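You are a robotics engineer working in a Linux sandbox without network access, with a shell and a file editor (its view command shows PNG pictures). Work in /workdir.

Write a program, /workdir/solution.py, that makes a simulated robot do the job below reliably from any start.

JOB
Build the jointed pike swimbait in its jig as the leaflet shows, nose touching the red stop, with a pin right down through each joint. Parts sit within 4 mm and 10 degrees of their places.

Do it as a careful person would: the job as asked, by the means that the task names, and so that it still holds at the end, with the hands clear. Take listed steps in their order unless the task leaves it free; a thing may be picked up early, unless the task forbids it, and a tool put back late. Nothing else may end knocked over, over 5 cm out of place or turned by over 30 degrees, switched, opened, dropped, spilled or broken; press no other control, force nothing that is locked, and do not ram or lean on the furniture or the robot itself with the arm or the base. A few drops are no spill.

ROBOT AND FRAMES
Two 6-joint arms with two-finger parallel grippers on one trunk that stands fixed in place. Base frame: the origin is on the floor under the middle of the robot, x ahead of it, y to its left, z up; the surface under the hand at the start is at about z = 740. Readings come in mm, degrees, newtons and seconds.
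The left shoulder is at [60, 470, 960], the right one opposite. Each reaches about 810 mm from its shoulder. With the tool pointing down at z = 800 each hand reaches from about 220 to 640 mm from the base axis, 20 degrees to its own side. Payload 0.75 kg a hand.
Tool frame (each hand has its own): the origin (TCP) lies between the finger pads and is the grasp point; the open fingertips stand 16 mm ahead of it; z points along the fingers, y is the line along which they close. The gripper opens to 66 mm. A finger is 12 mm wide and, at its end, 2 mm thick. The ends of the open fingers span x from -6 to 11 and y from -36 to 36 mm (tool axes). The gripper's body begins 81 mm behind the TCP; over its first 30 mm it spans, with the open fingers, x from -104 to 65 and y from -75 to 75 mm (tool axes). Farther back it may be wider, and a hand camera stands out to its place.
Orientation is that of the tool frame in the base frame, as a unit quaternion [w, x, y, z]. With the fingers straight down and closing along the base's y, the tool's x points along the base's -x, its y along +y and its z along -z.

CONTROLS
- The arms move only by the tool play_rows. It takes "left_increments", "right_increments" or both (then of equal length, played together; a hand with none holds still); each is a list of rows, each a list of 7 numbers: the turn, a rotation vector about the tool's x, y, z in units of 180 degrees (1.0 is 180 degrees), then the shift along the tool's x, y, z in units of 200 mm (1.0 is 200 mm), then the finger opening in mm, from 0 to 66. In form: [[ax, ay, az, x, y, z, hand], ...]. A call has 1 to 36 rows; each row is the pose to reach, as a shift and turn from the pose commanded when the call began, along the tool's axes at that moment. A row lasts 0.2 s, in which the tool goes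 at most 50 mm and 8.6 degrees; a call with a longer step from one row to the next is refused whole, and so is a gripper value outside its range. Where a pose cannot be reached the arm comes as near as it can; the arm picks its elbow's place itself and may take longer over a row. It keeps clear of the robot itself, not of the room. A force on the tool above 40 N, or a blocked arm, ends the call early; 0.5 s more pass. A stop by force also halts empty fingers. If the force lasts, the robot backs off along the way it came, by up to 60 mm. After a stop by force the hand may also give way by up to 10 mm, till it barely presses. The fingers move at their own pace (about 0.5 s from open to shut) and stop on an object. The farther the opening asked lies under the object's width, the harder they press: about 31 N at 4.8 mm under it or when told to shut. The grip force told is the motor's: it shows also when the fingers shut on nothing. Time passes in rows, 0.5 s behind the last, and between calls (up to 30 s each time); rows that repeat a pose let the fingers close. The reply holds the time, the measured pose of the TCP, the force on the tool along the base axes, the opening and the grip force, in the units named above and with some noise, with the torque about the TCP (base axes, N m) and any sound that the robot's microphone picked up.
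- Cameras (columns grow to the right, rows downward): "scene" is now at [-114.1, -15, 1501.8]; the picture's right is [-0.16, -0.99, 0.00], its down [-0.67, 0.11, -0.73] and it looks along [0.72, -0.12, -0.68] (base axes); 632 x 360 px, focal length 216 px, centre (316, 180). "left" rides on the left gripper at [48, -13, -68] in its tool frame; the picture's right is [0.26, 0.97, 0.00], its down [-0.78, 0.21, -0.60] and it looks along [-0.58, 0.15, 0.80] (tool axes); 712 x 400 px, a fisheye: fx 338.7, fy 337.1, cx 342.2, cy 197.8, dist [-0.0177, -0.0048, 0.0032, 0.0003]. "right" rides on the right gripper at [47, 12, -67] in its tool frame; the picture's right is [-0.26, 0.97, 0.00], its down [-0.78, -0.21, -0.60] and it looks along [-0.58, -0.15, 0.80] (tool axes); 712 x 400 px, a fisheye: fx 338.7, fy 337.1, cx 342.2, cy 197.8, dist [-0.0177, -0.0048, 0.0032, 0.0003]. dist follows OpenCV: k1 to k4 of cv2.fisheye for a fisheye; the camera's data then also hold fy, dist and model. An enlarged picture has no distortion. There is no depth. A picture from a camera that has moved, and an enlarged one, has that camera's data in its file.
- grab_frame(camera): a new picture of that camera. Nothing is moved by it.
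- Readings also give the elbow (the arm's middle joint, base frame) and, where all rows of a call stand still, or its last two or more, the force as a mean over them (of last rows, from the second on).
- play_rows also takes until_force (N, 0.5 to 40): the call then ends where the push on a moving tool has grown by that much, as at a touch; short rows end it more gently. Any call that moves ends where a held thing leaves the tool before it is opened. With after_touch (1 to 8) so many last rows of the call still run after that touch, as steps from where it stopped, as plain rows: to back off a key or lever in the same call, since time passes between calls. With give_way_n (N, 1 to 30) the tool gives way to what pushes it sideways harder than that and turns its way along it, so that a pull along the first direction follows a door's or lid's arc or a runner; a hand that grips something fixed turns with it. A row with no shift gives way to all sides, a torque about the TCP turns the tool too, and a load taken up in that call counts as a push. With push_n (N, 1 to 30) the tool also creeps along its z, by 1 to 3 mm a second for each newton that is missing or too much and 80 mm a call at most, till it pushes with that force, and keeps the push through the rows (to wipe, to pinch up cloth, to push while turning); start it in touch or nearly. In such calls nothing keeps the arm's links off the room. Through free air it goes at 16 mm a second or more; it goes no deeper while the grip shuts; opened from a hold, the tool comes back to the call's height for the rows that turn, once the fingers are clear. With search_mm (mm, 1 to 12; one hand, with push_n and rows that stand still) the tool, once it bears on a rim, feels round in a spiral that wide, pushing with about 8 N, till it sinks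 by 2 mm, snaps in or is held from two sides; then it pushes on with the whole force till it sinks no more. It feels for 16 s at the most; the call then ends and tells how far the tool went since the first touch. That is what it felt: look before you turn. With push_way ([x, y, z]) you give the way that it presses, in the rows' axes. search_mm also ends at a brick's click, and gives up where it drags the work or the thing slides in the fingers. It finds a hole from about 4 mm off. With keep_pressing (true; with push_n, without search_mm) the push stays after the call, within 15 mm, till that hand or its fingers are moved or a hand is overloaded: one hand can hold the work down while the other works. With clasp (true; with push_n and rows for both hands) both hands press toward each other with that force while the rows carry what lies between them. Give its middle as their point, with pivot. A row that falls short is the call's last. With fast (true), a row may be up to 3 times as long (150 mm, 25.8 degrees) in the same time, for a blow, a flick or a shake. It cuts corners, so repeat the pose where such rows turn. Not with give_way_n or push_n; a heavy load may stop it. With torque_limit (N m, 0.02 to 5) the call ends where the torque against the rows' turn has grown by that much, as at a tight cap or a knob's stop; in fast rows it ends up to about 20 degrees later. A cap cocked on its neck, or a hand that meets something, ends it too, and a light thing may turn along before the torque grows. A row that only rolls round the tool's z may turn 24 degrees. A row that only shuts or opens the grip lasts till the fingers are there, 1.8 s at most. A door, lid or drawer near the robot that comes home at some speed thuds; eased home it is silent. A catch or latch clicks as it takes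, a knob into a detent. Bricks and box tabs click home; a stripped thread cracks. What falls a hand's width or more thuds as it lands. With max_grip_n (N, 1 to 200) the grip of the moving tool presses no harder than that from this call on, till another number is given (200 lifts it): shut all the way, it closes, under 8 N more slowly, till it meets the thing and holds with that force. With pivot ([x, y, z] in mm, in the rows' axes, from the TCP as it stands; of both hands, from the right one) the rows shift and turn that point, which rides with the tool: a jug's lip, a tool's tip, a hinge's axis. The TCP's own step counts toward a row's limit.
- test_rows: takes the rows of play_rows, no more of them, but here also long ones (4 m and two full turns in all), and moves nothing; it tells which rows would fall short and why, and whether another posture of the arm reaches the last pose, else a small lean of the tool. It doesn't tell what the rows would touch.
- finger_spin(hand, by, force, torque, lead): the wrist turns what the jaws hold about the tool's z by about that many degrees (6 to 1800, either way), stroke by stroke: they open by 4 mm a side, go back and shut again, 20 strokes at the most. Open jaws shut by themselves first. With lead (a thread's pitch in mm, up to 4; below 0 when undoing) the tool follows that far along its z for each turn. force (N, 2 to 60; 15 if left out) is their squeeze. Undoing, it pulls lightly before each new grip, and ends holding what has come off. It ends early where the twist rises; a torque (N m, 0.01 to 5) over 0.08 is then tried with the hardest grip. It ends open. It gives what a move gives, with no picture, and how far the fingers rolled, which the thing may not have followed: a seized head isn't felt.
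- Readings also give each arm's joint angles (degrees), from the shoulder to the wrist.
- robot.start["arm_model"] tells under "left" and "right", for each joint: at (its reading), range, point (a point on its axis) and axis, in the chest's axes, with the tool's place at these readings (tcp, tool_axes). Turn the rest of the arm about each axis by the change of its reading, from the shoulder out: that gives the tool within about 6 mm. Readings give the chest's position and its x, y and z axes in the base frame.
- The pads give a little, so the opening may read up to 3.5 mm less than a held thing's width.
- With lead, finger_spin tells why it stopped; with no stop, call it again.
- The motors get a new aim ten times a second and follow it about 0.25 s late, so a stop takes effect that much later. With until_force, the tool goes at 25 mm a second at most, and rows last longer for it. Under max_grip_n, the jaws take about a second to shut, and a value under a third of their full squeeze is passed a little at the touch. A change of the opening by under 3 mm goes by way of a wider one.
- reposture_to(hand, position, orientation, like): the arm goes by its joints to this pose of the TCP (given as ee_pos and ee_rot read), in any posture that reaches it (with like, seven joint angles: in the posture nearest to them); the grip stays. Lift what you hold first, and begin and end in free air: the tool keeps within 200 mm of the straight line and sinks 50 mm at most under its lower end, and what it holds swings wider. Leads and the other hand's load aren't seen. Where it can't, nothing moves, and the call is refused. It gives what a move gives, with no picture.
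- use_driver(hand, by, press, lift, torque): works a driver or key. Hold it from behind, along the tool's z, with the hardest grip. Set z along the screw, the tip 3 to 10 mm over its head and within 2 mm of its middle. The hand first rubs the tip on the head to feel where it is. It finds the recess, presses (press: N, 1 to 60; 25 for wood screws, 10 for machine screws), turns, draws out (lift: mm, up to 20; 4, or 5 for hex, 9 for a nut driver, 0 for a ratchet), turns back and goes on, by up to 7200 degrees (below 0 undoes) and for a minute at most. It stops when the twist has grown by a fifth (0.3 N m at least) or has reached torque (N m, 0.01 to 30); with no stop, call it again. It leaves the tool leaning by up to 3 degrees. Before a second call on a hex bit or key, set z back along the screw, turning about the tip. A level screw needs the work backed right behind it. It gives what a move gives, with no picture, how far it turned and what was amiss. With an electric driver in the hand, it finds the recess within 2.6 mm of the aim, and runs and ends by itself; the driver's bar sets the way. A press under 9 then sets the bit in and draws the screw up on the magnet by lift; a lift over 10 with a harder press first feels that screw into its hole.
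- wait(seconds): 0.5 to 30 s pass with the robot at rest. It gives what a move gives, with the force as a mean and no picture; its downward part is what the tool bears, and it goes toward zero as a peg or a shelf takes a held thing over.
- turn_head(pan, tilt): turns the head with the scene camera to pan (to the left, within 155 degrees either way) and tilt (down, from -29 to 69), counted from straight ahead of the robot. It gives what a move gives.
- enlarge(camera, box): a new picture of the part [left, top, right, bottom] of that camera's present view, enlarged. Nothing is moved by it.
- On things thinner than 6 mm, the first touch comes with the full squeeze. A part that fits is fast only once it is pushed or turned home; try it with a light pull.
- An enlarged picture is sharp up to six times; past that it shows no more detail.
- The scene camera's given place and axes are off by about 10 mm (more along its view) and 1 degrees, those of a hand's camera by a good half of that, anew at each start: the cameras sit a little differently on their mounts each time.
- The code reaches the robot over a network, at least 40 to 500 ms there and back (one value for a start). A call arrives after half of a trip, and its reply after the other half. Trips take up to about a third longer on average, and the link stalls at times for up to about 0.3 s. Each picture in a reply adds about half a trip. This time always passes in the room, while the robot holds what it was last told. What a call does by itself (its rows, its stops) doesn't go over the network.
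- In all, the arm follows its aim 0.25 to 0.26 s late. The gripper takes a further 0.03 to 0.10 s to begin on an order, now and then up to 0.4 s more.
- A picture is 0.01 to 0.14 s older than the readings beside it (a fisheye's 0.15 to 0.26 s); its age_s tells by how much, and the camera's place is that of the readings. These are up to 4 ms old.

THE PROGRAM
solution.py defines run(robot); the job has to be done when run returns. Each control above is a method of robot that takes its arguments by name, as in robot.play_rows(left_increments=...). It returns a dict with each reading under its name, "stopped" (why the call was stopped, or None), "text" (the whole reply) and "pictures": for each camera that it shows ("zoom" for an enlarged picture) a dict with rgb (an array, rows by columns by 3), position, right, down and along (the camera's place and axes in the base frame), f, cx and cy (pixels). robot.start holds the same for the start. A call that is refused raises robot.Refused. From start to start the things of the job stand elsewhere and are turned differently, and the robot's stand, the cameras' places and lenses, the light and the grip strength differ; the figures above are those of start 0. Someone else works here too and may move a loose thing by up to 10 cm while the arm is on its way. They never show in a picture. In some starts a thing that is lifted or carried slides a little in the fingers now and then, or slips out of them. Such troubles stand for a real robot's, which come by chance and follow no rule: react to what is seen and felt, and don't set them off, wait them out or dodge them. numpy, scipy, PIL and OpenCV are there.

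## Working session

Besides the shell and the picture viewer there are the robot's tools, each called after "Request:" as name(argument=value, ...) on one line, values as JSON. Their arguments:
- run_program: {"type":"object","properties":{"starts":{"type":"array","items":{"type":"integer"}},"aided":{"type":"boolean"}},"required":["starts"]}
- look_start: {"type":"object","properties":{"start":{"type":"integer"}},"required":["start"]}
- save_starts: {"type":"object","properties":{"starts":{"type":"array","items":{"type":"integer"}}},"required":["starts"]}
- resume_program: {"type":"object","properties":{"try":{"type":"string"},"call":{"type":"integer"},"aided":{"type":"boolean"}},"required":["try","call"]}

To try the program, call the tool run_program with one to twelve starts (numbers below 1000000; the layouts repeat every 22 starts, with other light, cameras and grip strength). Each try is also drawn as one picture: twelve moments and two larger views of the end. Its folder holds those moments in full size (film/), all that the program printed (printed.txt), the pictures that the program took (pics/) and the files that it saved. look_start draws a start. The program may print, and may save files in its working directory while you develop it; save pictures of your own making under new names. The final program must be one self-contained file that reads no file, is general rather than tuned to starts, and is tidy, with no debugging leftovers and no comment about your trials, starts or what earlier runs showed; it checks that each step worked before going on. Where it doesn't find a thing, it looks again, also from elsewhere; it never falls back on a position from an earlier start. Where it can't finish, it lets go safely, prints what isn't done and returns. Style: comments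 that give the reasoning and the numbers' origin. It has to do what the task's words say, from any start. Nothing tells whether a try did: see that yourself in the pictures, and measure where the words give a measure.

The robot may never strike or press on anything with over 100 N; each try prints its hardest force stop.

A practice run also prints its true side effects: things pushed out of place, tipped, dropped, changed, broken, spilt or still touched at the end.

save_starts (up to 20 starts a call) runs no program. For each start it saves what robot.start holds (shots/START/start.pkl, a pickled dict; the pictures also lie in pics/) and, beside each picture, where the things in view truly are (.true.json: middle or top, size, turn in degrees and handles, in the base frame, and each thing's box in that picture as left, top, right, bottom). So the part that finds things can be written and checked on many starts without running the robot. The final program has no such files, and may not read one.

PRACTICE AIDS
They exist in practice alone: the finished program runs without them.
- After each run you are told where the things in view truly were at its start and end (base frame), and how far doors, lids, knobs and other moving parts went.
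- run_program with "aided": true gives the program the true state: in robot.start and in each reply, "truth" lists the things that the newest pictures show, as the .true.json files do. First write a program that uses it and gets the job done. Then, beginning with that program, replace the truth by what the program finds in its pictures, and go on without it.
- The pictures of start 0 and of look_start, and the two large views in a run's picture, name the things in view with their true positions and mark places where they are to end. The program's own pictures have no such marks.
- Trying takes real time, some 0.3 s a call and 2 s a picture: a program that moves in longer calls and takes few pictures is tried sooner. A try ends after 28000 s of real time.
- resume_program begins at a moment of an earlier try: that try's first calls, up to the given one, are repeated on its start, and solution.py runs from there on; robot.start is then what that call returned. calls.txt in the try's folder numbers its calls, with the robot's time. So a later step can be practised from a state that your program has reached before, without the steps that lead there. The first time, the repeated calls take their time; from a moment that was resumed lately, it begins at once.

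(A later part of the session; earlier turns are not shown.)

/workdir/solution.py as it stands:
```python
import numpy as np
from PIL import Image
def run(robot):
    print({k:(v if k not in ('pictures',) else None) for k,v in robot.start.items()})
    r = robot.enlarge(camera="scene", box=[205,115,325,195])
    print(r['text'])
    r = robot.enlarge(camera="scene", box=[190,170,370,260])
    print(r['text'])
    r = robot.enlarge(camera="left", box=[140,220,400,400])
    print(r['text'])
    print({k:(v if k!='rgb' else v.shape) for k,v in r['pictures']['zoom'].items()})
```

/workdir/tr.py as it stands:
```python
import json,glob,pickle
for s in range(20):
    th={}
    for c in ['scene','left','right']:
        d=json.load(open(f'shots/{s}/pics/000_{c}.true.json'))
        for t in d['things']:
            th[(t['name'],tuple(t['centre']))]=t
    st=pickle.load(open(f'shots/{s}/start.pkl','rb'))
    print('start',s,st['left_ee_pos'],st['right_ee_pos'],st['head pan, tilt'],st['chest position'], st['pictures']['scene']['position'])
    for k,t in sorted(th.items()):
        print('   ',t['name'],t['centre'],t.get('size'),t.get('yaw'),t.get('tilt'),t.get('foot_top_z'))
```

```bash
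cd /workdir && python3 tr.py | grep -v -E "lead|plug" | awk '/^start 9/{f=1} f'
```

```text
start 9 [346.7, 66.7, 1030.1] [375.3, -269.1, 1057.5] [-2.2, 47.1] [0.2, -0.1, 960.1] [-117.3   -3.4 1495. ]
    dorsal fin [600.0, -22.0, 779.0] [26.0, 4.0, 36.0] -90.0 0 [761.0, 797.0]
    hinge pin [559.0, -174.0, 772.0] [8.0, 8.0, 42.0] -90.0 3 [751.0, 794.0]
    pike belly segment [595.0, -254.0, 773.0] [57.0, 28.0, 45.0] 10.0 0 [751.0, 796.0]
    pike chest segment [606.0, 225.0, 773.0] [62.0, 28.0, 45.0] -43.0 0 [751.0, 796.0]
    pike head [329.0, 71.0, 752.0] [74.0, 27.0, 42.0] 127.0 90 [736.0, 769.0]
    pike tail segment [616.0, 305.0, 772.0] [56.0, 25.0, 42.0] -118.0 0 [751.0, 793.0]
    swimbait board [530.0, 50.0, 756.0] [680.0, 240.0, 33.0] -90.0 0 [740.0, 773.0]
    swimbait jig [485.0, 47.0, 771.0] [285.0, 70.0, 40.0] -90.0 0 [751.0, 791.0]
    tail fin [600.0, 72.0, 774.0] [62.0, 7.0, 44.0] -90.0 3 [751.0, 798.0]
start 10 [327.0, 134.4, 988.8] [365.7, -201.0, 1031.2] [0.2, 55.3] [0.0, 0.0, 960.0] [-1.2660e+02  2.0000e-01  1.4828e+03]
    dorsal fin [600.0, -22.0, 779.0] [26.0, 4.0, 36.0] -90.0 0 [761.0, 797.0]
    hinge pin [559.0, -209.0, 772.0] [8.0, 8.0, 42.0] -90.0 3 [751.0, 794.0]
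    hinge pin [559.0, -174.0, 772.0] [8.0, 8.0, 42.0] -90.0 3 [751.0, 794.0]
    hinge pin [559.0, -139.0, 772.0] [8.0, 8.0, 42.0] -90.0 3 [751.0, 794.0]
    pike belly segment [441.0, -239.0, 773.0] [57.0, 28.0, 45.0] -97.0 0 [751.0, 796.0]
    pike chest segment [488.0, 433.0, 754.0] [62.0, 28.0, 45.0] 23.0 90 [740.0, 768.0]
    pike head [556.0, 422.0, 761.0] [74.0, 27.0, 42.0] 30.0 0 [740.0, 782.0]
    pike tail segment [414.0, 298.0, 772.0] [56.0, 25.0, 42.0] -161.0 0 [751.0, 793.0]
    swimbait board [530.0, 50.0, 756.0] [680.0, 240.0, 33.0] -90.0 0 [740.0, 773.0]
    swimbait jig [485.0, 47.0, 771.0] [285.0, 70.0, 40.0] -90.0 0 [751.0, 791.0]
    tail fin [600.0, 72.0, 774.0] [62.0, 7.0, 44.0] -90.0 3 [751.0, 798.0]
start 11 [317.9, 155.0, 1058.0] [269.1, -105.8, 1081.5] [-4.6, 52.8] [-0.1, 0.1, 960.0] [-123.8   -6.7 1486.4]
    dorsal fin [600.0, -22.0, 779.0] [26.0, 4.0, 36.0] -90.0 0 [761.0, 797.0]
    pike belly segment [374.0, -109.0, 762.0] [57.0, 28.0, 45.0] 102.0 0 [740.0, 785.0]
    pike chest segment [390.0, 219.0, 762.0] [62.0, 28.0, 45.0] -96.0 0 [740.0, 785.0]
    pike head [542.0, 358.0, 772.0] [74.0, 27.0, 42.0] -123.0 0 [751.0, 793.0]
    pike tail segment [445.0, 352.0, 772.0] [56.0, 25.0, 42.0] -168.0 0 [751.0, 793.0]
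    swimbait board [530.0, 50.0, 756.0] [680.0, 240.0, 33.0] -90.0 0 [740.0, 773.0]
    swimbait jig [485.0, 47.0, 771.0] [285.0, 70.0, 40.0] -90.0 0 [751.0, 791.0]
    tail fin [600.0, 72.0, 774.0] [62.0, 7.0, 44.0] -90.0 3 [751.0, 798.0]
start 12 [331.5, 122.9, 1052.9] [266.2, -112.0, 1081.0] [11.3, 57.0] [-0.2, 0.0, 960.0] [-130.3   15.3 1480.5]
    dorsal fin [600.0, -22.0, 779.0] [26.0, 4.0, 36.0] -90.0 0 [761.0, 797.0]
    pike belly segment [458.0, -197.0, 773.0] [57.0, 28.0, 45.0] 14.0 0 [751.0, 796.0]
    pike chest segment [387.0, 66.0, 762.0] [62.0, 28.0, 45.0] -85.0 0 [740.0, 785.0]
    pike head [374.0, 257.0, 762.0] [74.0, 27.0, 42.0] 27.0 16 [731.0, 793.0]
    pike tail segment [619.0, 375.0, 772.0] [56.0, 25.0, 42.0] -97.0 0 [751.0, 793.0]
    swimbait board [530.0, 50.0, 756.0] [680.0, 240.0, 33.0] -90.0 0 [740.0, 773.0]
    swimbait jig [485.0, 47.0, 771.0] [285.0, 70.0, 40.0] -90.0 0 [751.0, 791.0]
    tail fin [600.0, 72.0, 774.0] [62.0, 7.0, 44.0] -90.0 3 [751.0, 798.0]
start 13 [269.6, 106.7, 1066.1] [304.6, -179.4, 1063.6] [-10.3, 54.5] [0.2, 0.0, 960.1] [-127.   -14.5 1483.9]
    dorsal fin [600.0, -22.0, 779.0] [26.0, 4.0, 36.0] -90.0 0 [761.0, 797.0]
    pike belly segment [377.0, -9.0, 762.0] [57.0, 28.0, 45.0] 105.0 0 [740.0, 785.0]
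    pike chest segment [593.0, 187.0, 773.0] [62.0, 28.0, 45.0] -168.0 0 [751.0, 796.0]
    pike head [388.0, 190.0, 761.0] [74.0, 27.0, 42.0] -95.0 0 [740.0, 782.0]
    pike tail segment [526.0, 362.0, 772.0] [56.0, 25.0, 42.0] 47.0 0 [751.0, 793.0]
    swimbait board [530.0, 50.0, 756.0] [680.0, 240.0, 33.0] -90.0 0 [740.0, 773.0]
    swimbait jig [485.0, 47.0, 771.0] [285.0, 70.0, 40.0] -90.0 0 [751.0, 791.0]
    tail fin [600.0, 72.0, 774.0] [62.0, 7.0, 44.0] -90.0 3 [751.0, 798.0]
start 14 [326.6, 135.7, 1006.3] [327.3, -132.7, 1030.1] [4.1, 44.4] [-0.0, 0.1, 960.1] [-114.6    6.7 1499.3]
    dorsal fin [600.0, 28.0, 779.0] [26.0, 4.0, 36.0] -90.0 0 [761.0, 797.0]
    pike belly segment [462.0, -167.0, 773.0] [57.0, 28.0, 45.0] -158.0 0 [751.0, 796.0]
    pike chest segment [609.0, 249.0, 773.0] [62.0, 28.0, 45.0] 28.0 0 [751.0, 796.0]
    pike head [563.0, 397.0, 772.0] [74.0, 27.0, 42.0] 90.0 0 [751.0, 793.0]
    pike tail segment [382.0, 182.0, 761.0] [56.0, 25.0, 42.0] 31.0 0 [740.0, 782.0]
    swimbait board [530.0, 100.0, 756.0] [680.0, 240.0, 33.0] -90.0 0 [740.0, 773.0]
    swimbait jig [485.0, 97.0, 771.0] [285.0, 70.0, 40.0] -90.0 0 [751.0, 791.0]
    tail fin [600.0, 122.0, 774.0] [62.0, 7.0, 44.0] -90.0 3 [751.0, 798.0]
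start 15 [314.3, 163.4, 1053.6] [272.3, -96.2, 1084.9] [3.4, 52.9] [0.1, 0.1, 960.0] [-123.8    4.9 1486.3]
    dorsal fin [600.0, -22.0, 779.0] [26.0, 4.0, 36.0] -90.0 0 [761.0, 797.0]
    pike belly segment [385.0, 31.0, 762.0] [57.0, 28.0, 45.0] -169.0 0 [740.0, 785.0]
    pike chest segment [522.0, 270.0, 773.0] [62.0, 28.0, 45.0] 71.0 0 [751.0, 796.0]
    pike head [642.0, 346.0, 772.0] [74.0, 27.0, 42.0] 132.0 0 [751.0, 793.0]
    pike tail segment [372.0, 176.0, 761.0] [56.0, 25.0, 42.0] -134.0 0 [740.0, 782.0]
    swimbait board [530.0, 50.0, 756.0] [680.0, 240.0, 33.0] -90.0 0 [740.0, 773.0]
    swimbait jig [485.0, 47.0, 771.0] [285.0, 70.0, 40.0] -90.0 0 [751.0, 791.0]
    tail fin [600.0, 72.0, 774.0] [62.0, 7.0, 44.0] -90.0 3 [751.0, 798.0]
start 16 [369.8, 194.2, 991.3] [331.4, -711.2, 1058.4] [11.8, 56.3] [0.0, -0.1, 959.9] [-127.4   16.6 1477.9]
    dorsal fin [600.0, -22.0, 779.0] [26.0, 4.0, 36.0] -90.0 0 [761.0, 797.0]
    hinge pin [559.0, -209.0, 772.0] [8.0, 8.0, 42.0] -90.0 3 [751.0, 794.0]
    hinge pin [559.0, -174.0, 772.0] [8.0, 8.0, 42.0] -90.0 3 [751.0, 794.0]
    hinge pin [559.0, -139.0, 772.0] [8.0, 8.0, 42.0] -90.0 3 [751.0, 794.0]
    pike belly segment [372.0, 95.0, 762.0] [57.0, 28.0, 45.0] -109.0 0 [740.0, 785.0]
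    pike chest segment [572.0, 289.0, 773.0] [62.0, 28.0, 45.0] -9.0 0 [751.0, 796.0]
    pike head [407.0, 291.0, 772.0] [74.0, 27.0, 42.0] 54.0 0 [751.0, 793.0]
    pike tail segment [607.0, 371.0, 772.0] [56.0, 25.0, 42.0] -136.0 0 [751.0, 793.0]
    swimbait board [530.0, 50.0, 756.0] [680.0, 240.0, 33.0] -90.0 0 [740.0, 773.0]
    swimbait jig [485.0, 47.0, 771.0] [285.0, 70.0, 40.0] -90.0 0 [751.0, 791.0]
    tail fin [600.0, 72.0, 774.0] [62.0, 7.0, 44.0] -90.0 3 [751.0, 798.0]
start 17 [276.7, 84.2, 1048.4] [264.7, -116.3, 1073.9] [-1.4, 40.2] [-0.1, 0.0, 960.0] [-110.6   -2.3 1506.2]
    dorsal fin [600.0, -22.0, 779.0] [26.0, 4.0, 36.0] -90.0 0 [761.0, 797.0]
    pike belly segment [368.0, -11.0, 762.0] [57.0, 28.0, 45.0] 29.0 0 [740.0, 785.0]
    pike chest segment [633.0, 348.0, 773.0] [62.0, 28.0, 45.0] -179.0 0 [751.0, 796.0]
    pike head [615.0, 177.0, 772.0] [74.0, 27.0, 42.0] 123.0 0 [751.0, 793.0]
    pike tail segment [461.0, 240.0, 772.0] [56.0, 25.0, 42.0] -57.0 0 [751.0, 793.0]
    swimbait board [530.0, 50.0, 756.0] [680.0, 240.0, 33.0] -90.0 0 [740.0, 773.0]
    swimbait jig [485.0, 47.0, 771.0] [285.0, 70.0, 40.0] -90.0 0 [751.0, 791.0]
    tail fin [600.0, 72.0, 774.0] [62.0, 7.0, 44.0] -90.0 3 [751.0, 798.0]
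start 18 [332.1, 122.1, 1038.8] [319.6, -150.7, 1030.8] [-12.2, 53.1] [-0.1, -0.1, 959.8] [-125.8  -17.6 1486. ]
    dorsal fin [600.0, -22.0, 779.0] [26.0, 4.0, 36.0] -90.0 0 [761.0, 797.0]
    pike belly segment [364.0, 84.0, 753.0] [57.0, 28.0, 45.0] -108.0 90 [739.0, 768.0]
    pike chest segment [538.0, 409.0, 762.0] [62.0, 28.0, 45.0] 165.0 0 [740.0, 785.0]
    pike head [370.0, 156.0, 752.0] [74.0, 27.0, 42.0] -80.0 90 [736.0, 769.0]
    pike tail segment [417.0, 341.0, 772.0] [56.0, 25.0, 42.0] -68.0 0 [751.0, 793.0]
    swimbait board [530.0, 50.0, 756.0] [680.0, 240.0, 33.0] -90.0 0 [740.0, 773.0]
    swimbait jig [485.0, 47.0, 771.0] [285.0, 70.0, 40.0] -90.0 0 [751.0, 791.0]
    tail fin [600.0, 72.0, 774.0] [62.0, 7.0, 44.0] -90.0 3 [751.0, 798.0]
start 19 [332.5, 121.5, 1020.4] [274.8, -88.7, 1072.9] [-1.5, 42.7] [0.0, -0.2, 960.1] [-112.9   -2.5 1502.1]
    dorsal fin [600.0, -22.0, 779.0] [26.0, 4.0, 36.0] -90.0 0 [761.0, 797.0]
    pike belly segment [380.0, -3.0, 762.0] [57.0, 28.0, 45.0] -105.0 0 [740.0, 785.0]
    pike chest segment [471.0, 361.0, 773.0] [62.0, 28.0, 45.0] -125.0 0 [751.0, 796.0]
    pike head [587.0, 369.0, 772.0] [74.0, 27.0, 42.0] 106.0 0 [751.0, 793.0]
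    pike tail segment [389.0, 97.0, 761.0] [56.0, 25.0, 42.0] 151.0 0 [740.0, 782.0]
    swimbait board [530.0, 50.0, 756.0] [680.0, 240.0, 33.0] -90.0 0 [740.0, 773.0]
    swimbait jig [485.0, 47.0, 771.0] [285.0, 70.0, 40.0] -90.0 0 [751.0, 791.0]
    tail fin [600.0, 72.0, 774.0] [62.0, 7.0, 44.0] -90.0 3 [751.0, 798.0]
```

```bash
cd /workdir && ls shots/0 shots/0/pics && python3 -c "
from PIL import Image
ims=[Image.open(f'shots/{s}/pics/000_scene.png').convert('RGB') for s in range(20)]
W,H=632,360
for k in range(2):
    m=Image.new('RGB',(W*3,H*4))
    for i,im in enumerate(ims[k*10:k*10+10]):
        m.paste(im,((i%3)*W,(i//3)*H))
    m.save(f'pics/scenes{k}.png')
"; pip list 2>/dev/null; which gcc g++ cc
```

```text
shots/0:
pics
start.pkl

shots/0/pics:
000_left.json
000_left.png
000_left.true.json
000_right.json
000_right.png
000_right.true.json
000_scene.json
000_scene.png
000_scene.true.jsonwhich: no gcc in (/usr/local/sbin:/usr/local/bin:/usr/sbin:/usr/bin:/sbin:/bin)
which: no g++ in (/usr/local/sbin:/usr/local/bin:/usr/sbin:/usr/bin:/sbin:/bin)
which: no cc in (/usr/local/sbin:/usr/local/bin:/usr/sbin:/usr/bin:/sbin:/bin)
```

View /workdir/pics/scenes0.png

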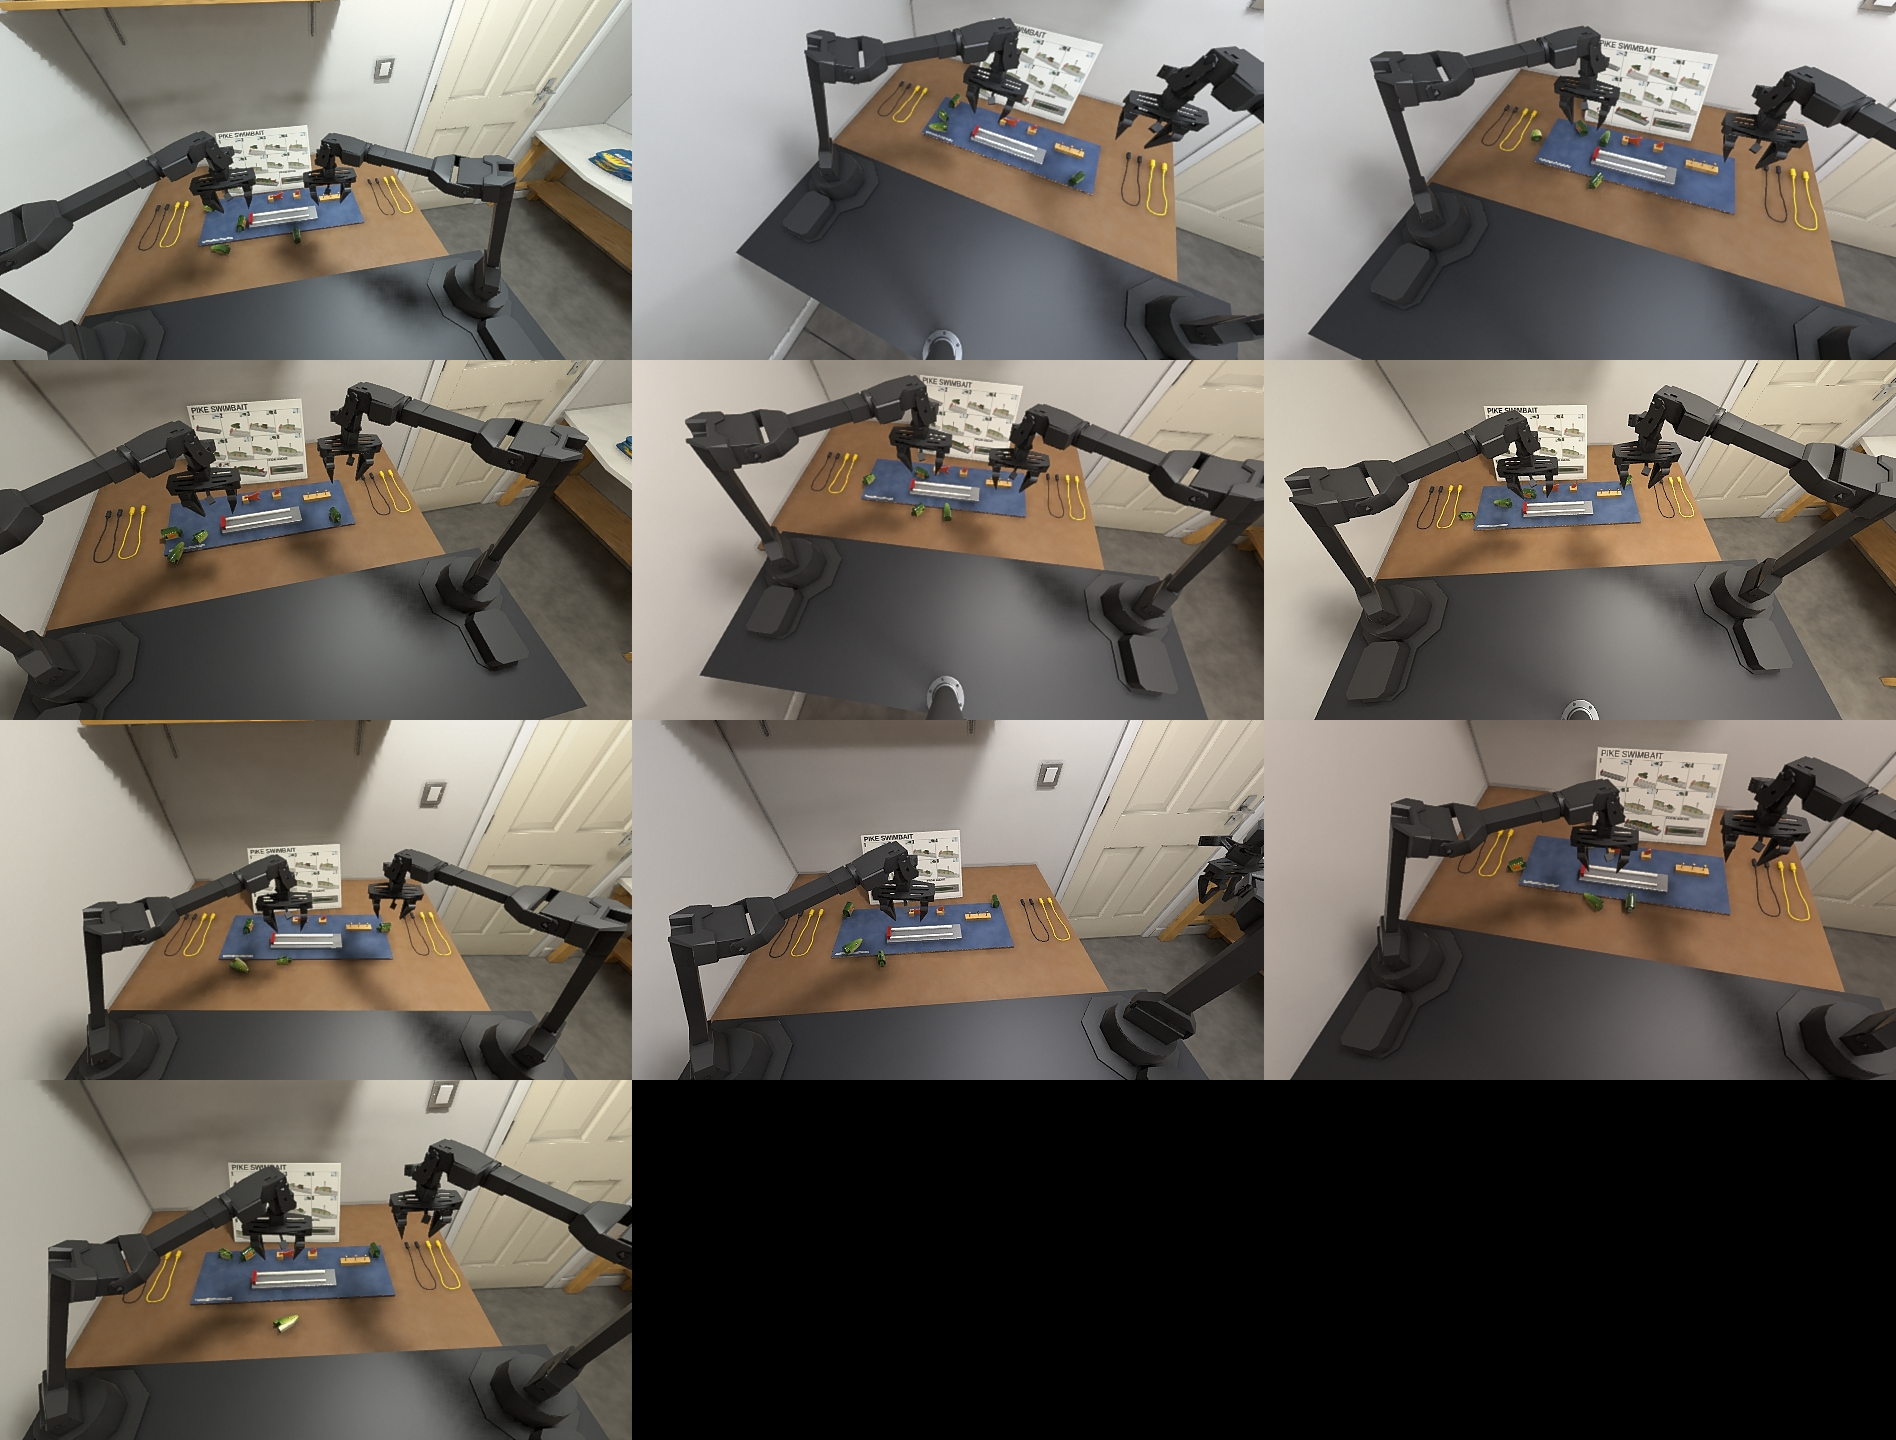

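```bash
mkdir -p /workdir/dev && cd /workdir && cat > dev/base.py <<'EOF'
import pickle, time
import numpy as np
import cv2
from scipy.spatial.transform import Rotation as Rot

def quat_R(q):
    return Rot.from_quat([q[1], q[2], q[3], q[0]]).as_matrix()
def rotvec(R):
    return Rot.from_matrix(R).as_rotvec()
def expm(v):
    return Rot.from_rotvec(v).as_matrix()
def Rz(d): return expm([0,0,np.radians(d)])
def Ry(d): return expm([0,np.radians(d),0])
def Rx(d): return expm([np.radians(d),0,0])
DOWN = np.diag([-1.0, 1.0, -1.0])
np.set_printoptions(precision=2, suppress=True, linewidth=200)

class Bot:
    def __init__(self, robot):
        self.r = robot
        self.last = robot.start
        self.log = []
        self.cmd = {h: self.pose(h) for h in ('left', 'right')}
        self.grip = {h: min(66.0, robot.start[h + '_width']) for h in ('left', 'right')}
    def pose(self, h):
        return quat_R(self.last[h + '_ee_rot']), np.array(self.last[h + '_ee_pos'], float)
    def call(self, name, tag=None, **kw):
        r = getattr(self.r, name)(**kw)
        if 'left_ee_pos' in r:
            self.last = r
        e = {k: v for k, v in r.items() if k != 'pictures'}
        e['pictures'] = {c: {k: v for k, v in p.items() if k != 'rgb'} for c, p in (r.get('pictures') or {}).items()}
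        self.log.append((name, tag, kw, e, dict(self.cmd)))
        return r
    def rows(self, h, R, p, grip, step=35.0, turn=7.0, hold=0):
        R0, p0 = self.cmd[h]
        v = rotvec(R0.T @ R); d = R0.T @ (np.asarray(p, float) - p0)
        n = int(max(1, np.ceil(np.linalg.norm(d) / step), np.ceil(np.degrees(np.linalg.norm(v)) / turn)))
        rows = [list(v * k / n / np.pi) + list(d * k / n / 200) + [grip] for k in range(1, n + 1)]
        return rows + [rows[-1]] * hold
    def move(self, h, R, p, grip=None, step=35.0, turn=7.0, hold=0, tag=None, **kw):
        if grip is not None: self.grip[h] = grip
        while True:
            rows = self.rows(h, R, p, self.grip[h], step, turn, hold)
            part = rows[:36]
            R0, p0 = self.cmd[h]
            e = np.array(part[-1])
            self.cmd[h] = (R0 @ expm(e[:3] * np.pi), p0 + R0 @ e[3:6] * 200)
            r = self.call('play_rows', tag=tag, **{h + '_increments': [[float(x) for x in row] for row in part]}, **kw)
            if r['stopped'] or len(rows) <= 36: break
        Rm, pm = self.pose(h)
        print('move', h, tag, 'cmd', self.cmd[h][1], 'err', pm - self.cmd[h][1], np.degrees(rotvec(Rm @ self.cmd[h][0].T)), 'F', r[h+'_wrist_force'], 'w', r[h+'_width'], r['stopped'], 't', r['time'], list((r.get('pictures') or {}).keys()))
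        return r
    def save(self):
        pickle.dump(self.log, open('log.pkl', 'wb'))
EOF
cat > dev/e1.py <<'EOF'
def run(robot):
    b = Bot(robot)
    r = b.move('right', DOWN, [330, -330, 1000]); print(r['text'])
    r = b.move('left', Ry(-30) @ DOWN, [520, 130, 930]); print(r['text'])
    r = b.call('grab_frame', camera='left'); print(r['text'])
    b.call('enlarge', camera='left', box=[160, 0, 560, 400])
    b.move('left', Ry(-50) @ DOWN, [520, 130, 950])
    b.call('grab_frame', camera='left')
    b.call('enlarge', camera='left', box=[160, 0, 560, 400])
    b.move('left', DOWN, [330, 380, 1000])
    b.call('turn_head', pan=0, tilt=48)
    b.call('grab_frame', camera='scene')
    b.save()
EOF
cat dev/base.py dev/e1.py > solution.py
```

```text
(no output)
```

Request:
run_program(starts=[0], aided=true)

```text
start 0: the program ran to its end; ended at 12 s after 10 calls; force stops 0; side effects: none; picture: runs/003_start0/film.png
truly, at the start (base frame, mm): pike head middle [379.0, 300.0, 761.0], turned -109.0 degrees; pike chest segment middle [467.0, 223.0, 773.0], turned -5.0 degrees; pike belly segment middle [389.0, 1.0, 762.0], turned -178.0 degrees; pike tail segment middle [585.0, 369.0, 772.0], turned 75.0 degrees; hinge pin middle [559.0, -139.0, 772.0], turned -90.0 degrees; hinge pin middle [559.0, -209.0, 772.0], turned -90.0 degrees; tail fin middle [600.0, 72.0, 774.0], turned -90.0 degrees; dorsal fin middle [600.0, -22.0, 779.0], turned -90.0 degrees; swimbait jig middle [485.0, 47.0, 771.0], turned -90.0 degrees; swimbait board middle [530.0, 50.0, 756.0], turned -90.0 degrees; black lead middle [521.0, -415.0, 742.0]
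truly, at the end (base frame, mm): pike head middle [379.0, 300.0, 761.0], turned -109.0 degrees; pike chest segment middle [467.0, 223.0, 773.0], turned -5.0 degrees; pike belly segment middle [389.0, 1.0, 762.0], turned -178.0 degrees; pike tail segment middle [585.0, 369.0, 772.0], turned 75.0 degrees; hinge pin middle [559.0, -139.0, 772.0], turned -90.0 degrees; tail fin middle [600.0, 72.0, 774.0], turned -90.0 degrees; dorsal fin middle [600.0, -22.0, 779.0], turned -90.0 degrees; black lead middle [521.0, -415.0, 742.0]; yellow lead middle [520.0, 515.0, 742.0]; yellow lead middle [520.0, -500.0, 742.0]; black lead middle [521.0, 600.0, 742.0]; black plug middle [646.0, -395.0, 747.0], turned -90.0 degrees; black plug middle [646.0, -435.0, 747.0], turned -90.0 degrees; yellow plug middle [648.0, 495.0, 747.0], turned -90.0 degrees; swimbait jig middle [485.0, 47.0, 771.0], turned -90.0 degrees; yellow plug middle [648.0, -480.0, 747.0], turned -90.0 degrees
move right None cmd [ 330. -330. 1000.] err [-0.6  2.6 -2. ] [0.34 0.46 0.23] F [3.4, 2.0, 1.5] w 66.2 None t 2.1 []
time: 2.1
left_ee_pos: [316.0, 160.4, 1059.8]
left_ee_rot: [-0.006, 0.001, 1.0, 0.009]
left_wrist_force: [2.4, -1.9, 0.6]
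left_torque: [0.04, -0.02, 0.0]
left_width: 66.2
left_grasp_force: 0.1
left_joint angles: [50.4, 9.1, 0.0, 78.5, 0.0, 93.7, 50.2]
left_elbow: [127.4, 388.0, 1246.0]
right_ee_pos: [329.4, -327.4, 998.0]
right_ee_rot: [-0.004, -0.002, 1.0, 0.003]
right_wrist_force: [3.4, 2.0, 1.5]
right_torque: [-0.05, 0.01, -0.03]
right_width: 66.2
right_grasp_force: 0.0
right_joint angles: [27.6, -8.6, 0.0, 111.7, 0.5, 77.3, 27.2]
right_elbow: [72.6, -462.0, 1266.1]
right joints allow a turn about the tool's z of: [140.0, -200.0]
chest position: [0.1, 0.1, 959.9]
chest axes: [[1.0, 0.0, 0.0], [0.0, 1.0, 0.0], [0.0, 0.0, 1.0]]
head pan, tilt: [-9.2, 42.8]
move left None cmd [520. 130. 930.] err [-4.7 -0.4 -0.2] [ 0.31  0.93 -0.27] F [-4.2, 3.7, -0.4] w 66.2 None t 4.3 []
time: 4.3
left_ee_pos: [515.3, 129.6, 929.8]
left_ee_rot: [0.251, 0.003, 0.968, 0.002]
left_wrist_force: [-4.2, 3.7, -0.4]
left_torque: [0.08, 0.05, 0.01]
left_width: 66.2
left_grasp_force: 0.0
left_joint angles: [43.6, 31.1, 0.0, 74.8, -24.2, 54.8, 53.8]
left_elbow: [207.3, 328.1, 1186.0]
right_ee_pos: [328.4, -327.6, 997.8]
right_ee_rot: [-0.004, -0.002, 1.0, 0.004]
right_wrist_force: [2.2, 2.0, 0.5]
right_torque: [-0.01, 0.02, -0.05]
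right_width: 66.2
right_grasp_force: 0.1
right_joint angles: [27.6, -8.9, 0.0, 112.0, 0.6, 77.2, 27.2]
right_elbow: [72.3, -465.3, 1260.3]
left joints allow a turn about the tool's z of: [230.0, -120.0]
chest position: [0.1, 0.1, 959.9]
chest axes: [[1.0, 0.0, 0.0], [0.0, 1.0, 0.0], [0.0, 0.0, 1.0]]
head pan, tilt: [-9.2, 42.8]
taken
move left None cmd [520. 130. 950.] err [ 1.8  0.8 -8.1] [0.37 0.97 0.3 ] F [4.5, -4.3, -0.6] w 66.2 None t 6.5 []
move left None cmd [ 330.  380. 1000.] err [ 1.9 -4.2  0. ] [-0.46 -0.11 -0.  ] F [3.3, -1.8, 0.3] w 66.2 None t 9.9 []
```

```bash
cd /workdir; ls runs/003_start0 runs/003_start0/pics; python3 -c "
from PIL import Image
import glob
fs=sorted(glob.glob('runs/003_start0/pics/*.png'))[3:]
print(fs)
m=Image.new('RGB',(712*2,712+400))
ims=[Image.open(f) for f in fs]
m.paste(ims[0],(0,0));m.paste(ims[1],(0,400));m.paste(ims[2],(712,0));m.paste(ims[3],(712,400))
m.save('pics/m.png')
"
```

```text
runs/003_start0:
calls.txt
film
film.png
log.pkl
pics
printed.txt
solution.py

runs/003_start0/pics:
000_left.json
000_left.png
000_right.json
000_right.png
000_scene.json
000_scene.png
003_left.json
003_left.png
004_zoom.json
004_zoom.png
007_left.json
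007_left.png
008_zoom.json
008_zoom.png
011_scene.json
011_scene.png
['runs/003_start0/pics/003_left.png', 'runs/003_start0/pics/004_zoom.png', 'runs/003_start0/pics/007_left.png', 'runs/003_start0/pics/008_zoom.png', 'runs/003_start0/pics/011_scene.png']
```

View /workdir/pics/m.png

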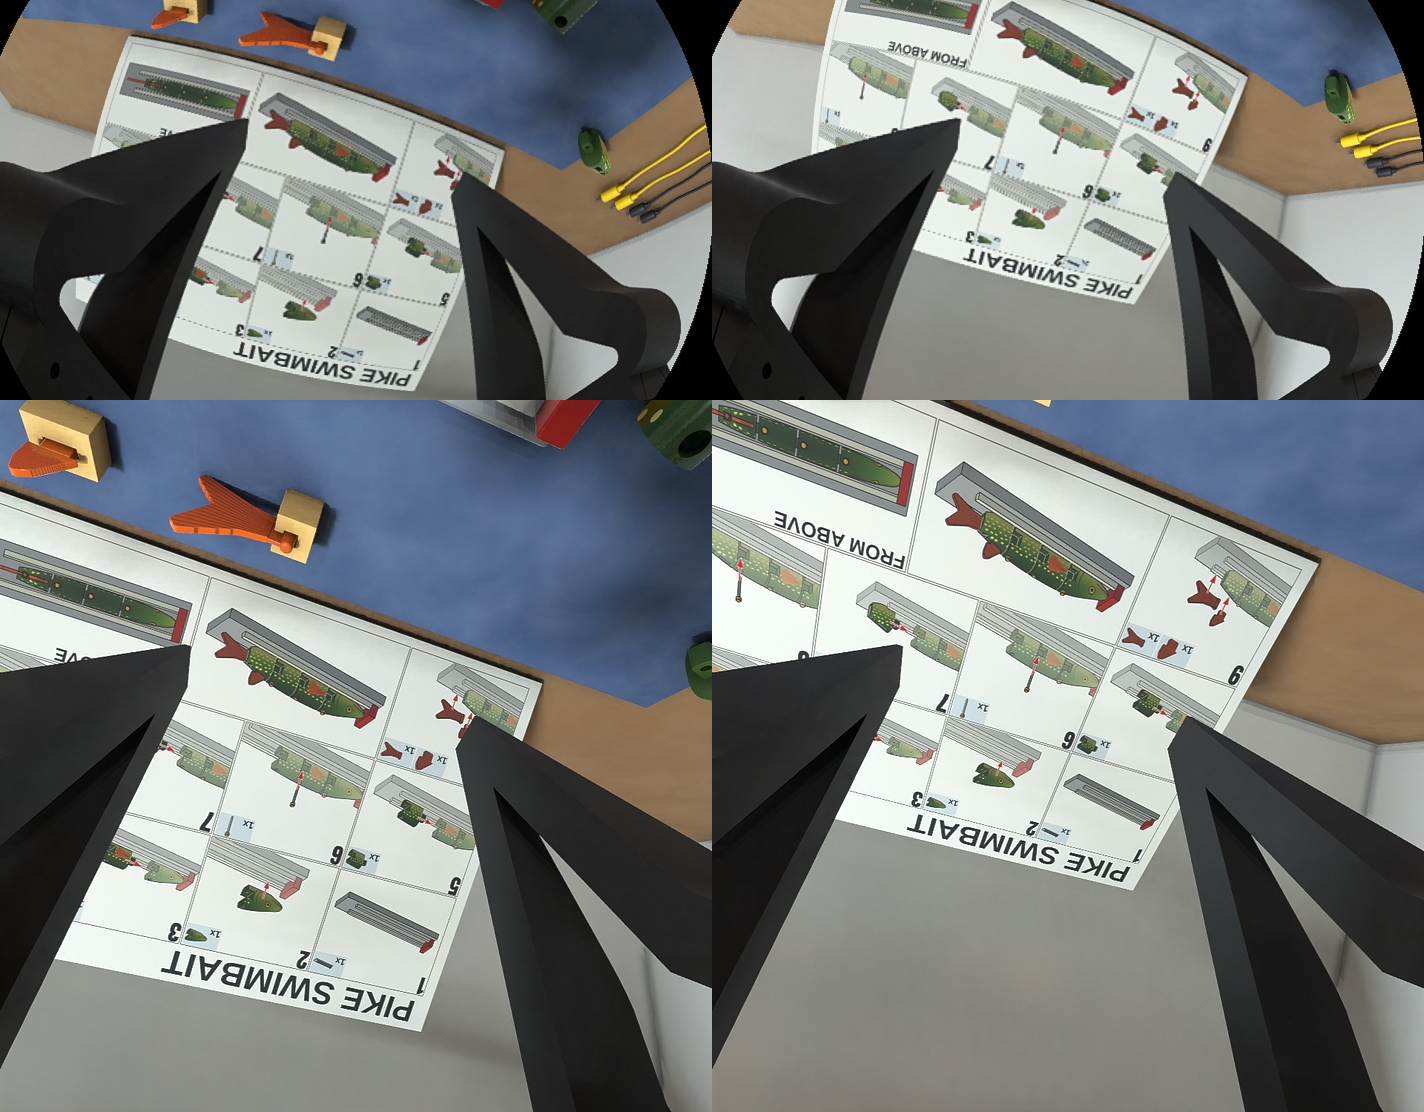

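```bash
cd /workdir && cat >> dev/base.py <<'EOF'

def cam_R(c):
    return np.array([c['right'], c['down'], c['along']], float).T
def project(c, P):
    q = (np.atleast_2d(P) - np.asarray(c['position'], float)) @ cam_R(c)
    if c.get('model') == 'fisheye':
        r = np.hypot(q[:, 0], q[:, 1]) + 1e-9
        t = np.arctan2(r, q[:, 2]); k = c['dist']
        td = t * (1 + k[0]*t**2 + k[1]*t**4 + k[2]*t**6 + k[3]*t**8)
        return np.c_[c['f'] * td * q[:, 0] / r + c['cx'], c['fy'] * td * q[:, 1] / r + c['cy']]
    return np.c_[c['f'] * q[:, 0] / q[:, 2] + c['cx'], c['f'] * q[:, 1] / q[:, 2] + c['cy']]
def hand_cam(b, h):
    c0 = b.r.start['pictures'][h]
    R0 = quat_R(b.r.start[h + '_ee_rot']); p0 = np.array(b.r.start[h + '_ee_pos'])
    R, p = b.pose(h)
    c = {k: v for k, v in c0.items() if k != 'rgb'}
    M = R @ R0.T
    c['position'] = p + M @ (np.array(c0['position']) - p0)
    for k in ('right', 'down', 'along'): c[k] = M @ np.array(c0[k])
    return c
def zoom_at(b, h, P, size, tag=None):
    c = hand_cam(b, h)
    u, v = project(c, P)[0]
    s = min(199, max(20, c['f'] * size / 2 / np.linalg.norm(np.asarray(P) - c['position'])))
    u = np.clip(u, s, 712 - s); v = np.clip(v, s, 400 - s)
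    return b.call('enlarge', tag=tag, camera=h, box=[int(u - s), int(v - s), int(u - s) + int(2 * s), int(v - s) + int(2 * s)])
EOF
cat > dev/e2.py <<'EOF'
def view(b, h, P, yaw, pitch, dist, size):
    R = Rz(yaw) @ Ry(pitch) @ DOWN
    s = 1 if h == 'right' else -1
    d = np.array([-0.72, -0.15 * s, 0.69]); d /= np.linalg.norm(d)
    p = np.asarray(P) - R @ (np.array([48, 13 * s, -68]) + d * dist)
    b.move(h, R, p, hold=2)
    zoom_at(b, h, P, size)
def run(robot):
    b = Bot(robot)
    b.move('right', DOWN, [330, -330, 1000])
    b.move('left', DOWN, [330, 380, 1000])
    b.call('turn_head', pan=0, tilt=48)
    r = b.move('left', Ry(-45) @ DOWN, [520, 130, 950], hold=3)
    b.call('grab_frame', camera='left')
    for box in ([190, 0, 310, 120], [290, 10, 410, 130], [390, 60, 510, 180], [190, 80, 310, 200], [280, 90, 400, 210], [360, 130, 480, 250], [240, 160, 360, 280], [110, 0, 230, 120]):
        b.call('enlarge', camera='left', box=box)
    b.move('left', DOWN, [400, 200, 950])
    for P in ([467, 223, 773], [379, 300, 761], [585, 369, 772], [389, 1, 762]):
        for yaw, pitch in ((0, 25), (-70, 0), (70, 0), (-140, 0)):
            view(b, 'left', P, yaw, pitch, 190, 100)
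        b.move('left', DOWN, b.cmd['left'][1] + [0, 0, 30])
    b.save()
EOF
cat dev/base.py dev/e2.py > solution.py
cat > dev/mont.py <<'EOF'
import sys,glob
from PIL import Image, ImageDraw
def mont(fs,out,cols=4,size=460,rot=0):
    ims=[Image.open(f).convert('RGB') for f in fs]
    ims=[im.resize((size,int(size*im.height/im.width)),Image.LANCZOS) for im in ims]
    if rot: ims=[im.rotate(rot) for im in ims]
    H=max(im.height for im in ims)
    m=Image.new('RGB',(size*cols,H*((len(ims)+cols-1)//cols)))
    for i,(im,f) in enumerate(zip(ims,fs)):
        ImageDraw.Draw(im).text((3,3),f.split('/')[-1],fill=(255,0,255))
        m.paste(im,((i%cols)*size,(i//cols)*H))
    m.save(out)
if __name__=='__main__':
    cols,size,rot=map(int,sys.argv[1:4])
    mont(sys.argv[4:],'/workdir/pics/m.png',cols,size,rot)
EOF
```

```text
(no output)
```

Request:
run_program(starts=[0], aided=true)

```text
start 0: the program ran to its end; ended at 58 s after 50 calls; force stops 0; side effects: none; picture: runs/004_start0/film.png
truly, at the start (base frame, mm): pike head middle [379.0, 300.0, 761.0], turned -109.0 degrees; pike chest segment middle [467.0, 223.0, 773.0], turned -5.0 degrees; pike belly segment middle [389.0, 1.0, 762.0], turned -178.0 degrees; pike tail segment middle [585.0, 369.0, 772.0], turned 75.0 degrees; hinge pin middle [559.0, -139.0, 772.0], turned -90.0 degrees; hinge pin middle [559.0, -209.0, 772.0], turned -90.0 degrees; tail fin middle [600.0, 72.0, 774.0], turned -90.0 degrees; dorsal fin middle [600.0, -22.0, 779.0], turned -90.0 degrees; swimbait jig middle [485.0, 47.0, 771.0], turned -90.0 degrees; swimbait board middle [530.0, 50.0, 756.0], turned -90.0 degrees; black lead middle [521.0, -415.0, 742.0]
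truly, at the end (base frame, mm): pike head middle [379.0, 300.0, 761.0], turned -109.0 degrees; pike chest segment middle [478.0, 225.0, 773.0], turned -6.0 degrees; pike belly segment middle [389.0, 1.0, 762.0], turned -178.0 degrees; pike tail segment middle [600.0, 369.0, 772.0], turned 75.0 degrees; hinge pin middle [564.0, -138.0, 772.0], turned -92.0 degrees; tail fin middle [610.0, 72.0, 774.0], turned -91.0 degrees; dorsal fin middle [608.0, -22.0, 779.0], turned -91.0 degrees; swimbait leaflet middle [797.0, 119.0, 873.0], turned -99.0 degrees; yellow plug middle [648.0, 495.0, 747.0], turned -90.0 degrees; yellow plug middle [648.0, 535.0, 747.0], turned -90.0 degrees; yellow lead middle [520.0, 515.0, 742.0]; swimbait board middle [539.0, 52.0, 756.0], turned -91.0 degrees; black plug middle [646.0, 580.0, 747.0], turned -90.0 degrees; swimbait jig middle [494.0, 50.0, 771.0], turned -91.0 degrees; black lead middle [521.0, -415.0, 742.0]; black plug middle [646.0, 620.0, 747.0], turned -90.0 degrees
 -4.35 -4.6 ] [0.02 0.83 0.2 ] F [4.4, -2.2, -1.6] w 66.2 None t 20.1 []
move left None cmd [451.36 135.41 835.  ] err [0.14 1.99 0.7 ] [-0.29  0.22 -0.11] F [-4.8, 3.8, 0.9] w 66.2 None t 25.8 []
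move left None cmd [524.34 291.03 835.  ] err [-38.14 -80.03  -7.9 ] [ -0.84   0.87 -75.64] F [5.6, -3.9, -1.4] w 66.2 None t 29.3 []
move left None cmd [524.34 291.03 865.  ] err [-38.14 -79.13 -38.5 ] [  1.37   1.06 144.83] F [3.6, -1.8, -1.3] w 66.2 None t 30.7 []
move left None cmd [325.76 284.74 854.23] err [ 310.14 -167.94  -37.13] [  5.33  -0.03 144.86] F [-2.5, 1.1, -0.2] w 66.2 None t 32.7 []
move left None cmd [334.68 377.15 823.  ] err [ 298.92 -260.95  -12.9 ] [  15.8   -23.1  -145.49] F [7.1, -3.9, -3.3] w 66.2 None t 34.0 []
move left None cmd [363.36 212.41 823.  ] err [263.64 -90.91 -13.5 ] [-22.4   -4.33  75.01] F [0.5, -0.7, -0.5] w 66.2 None t 35.5 []
move left None cmd [436.34 368.03 823.  ] err [ 190.86 -246.23  -14.2 ] [ -2.07 -22.83 -72.68] F [7.5, -5.5, -0.9] w 66.2 None t 37.0 []
move left None cmd [436.34 368.03 853.  ] err [ 190.76 -244.63  -45.3 ] [-25.51  13.06 144.79] F [8.7, -5.8, -0.6] w 66.2 None t 38.3 []
move left None cmd [531.76 353.74 865.23] err [  39.14 -180.74  -76.13] [-19.61  11.62 145.47] F [3.9, -3.4, -3.7] w 66.2 None t 39.9 []
move left None cmd [540.68 446.15 834.  ] err [   8.92 -329.25  -45.7 ] [-24.81  11.85 148.3 ] F [1.9, 6.4, 9.0] w 64.9 None t 43.7 []
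move left None cmd [569.36 281.41 834.  ] err [ -10.96 -116.81  -65.9 ] [-21.7   -0.5   80.79] F [3.9, -5.3, 6.7] w 65.4 None t 47.2 []
move left None cmd [642.34 437.03 834.  ] err [ -83.94 -268.83  -65.2 ] [ -5.45 -20.66 -65.94] F [4.2, -5.9, 5.9] w 65.4 None t 48.5 []
move left None cmd [642.34 437.03 864.  ] err [ -83.74 -267.53  -94.7 ] [-22.39  17.15 152.46] F [2.0, -3.9, 7.5] w 65.4 None t 49.8 []
move left None cmd [335.76 -14.26 855.23] err [374.24 291.16 -83.93] [  1.4   11.71 154.47] F [-4.2, 0.5, 3.7] w 66.0 None t 51.8 []
move left None cmd [344.68  78.15 824.  ] err [361.22 198.95 -56.8 ] [  13.65  -30.61 -133.16] F [-2.3, 0.3, 1.1] w 66.1 None t 53.2 []
move left None cmd [373.36 -86.59 824.  ] err [317.04 369.79 -62.5 ] [-31.67   2.73 100.54] F [10.7, -3.3, 4.5] w 65.9 None t 55.1 []
move left None cmd [446.34  69.03 824.  ] err [242.36 215.17 -62.2 ] [-10.47 -27.22 -45.07] F [10.4, -2.7, 4.1] w 65.9 None t 56.4 []
move left None cmd [446.34  69.03 854.  ] err [242.06 215.57 -92.  ] [-32.14  28.65 169.1 ] F [5.1, -1.4, 4.8] w 65.8 None t 57.8 []
```

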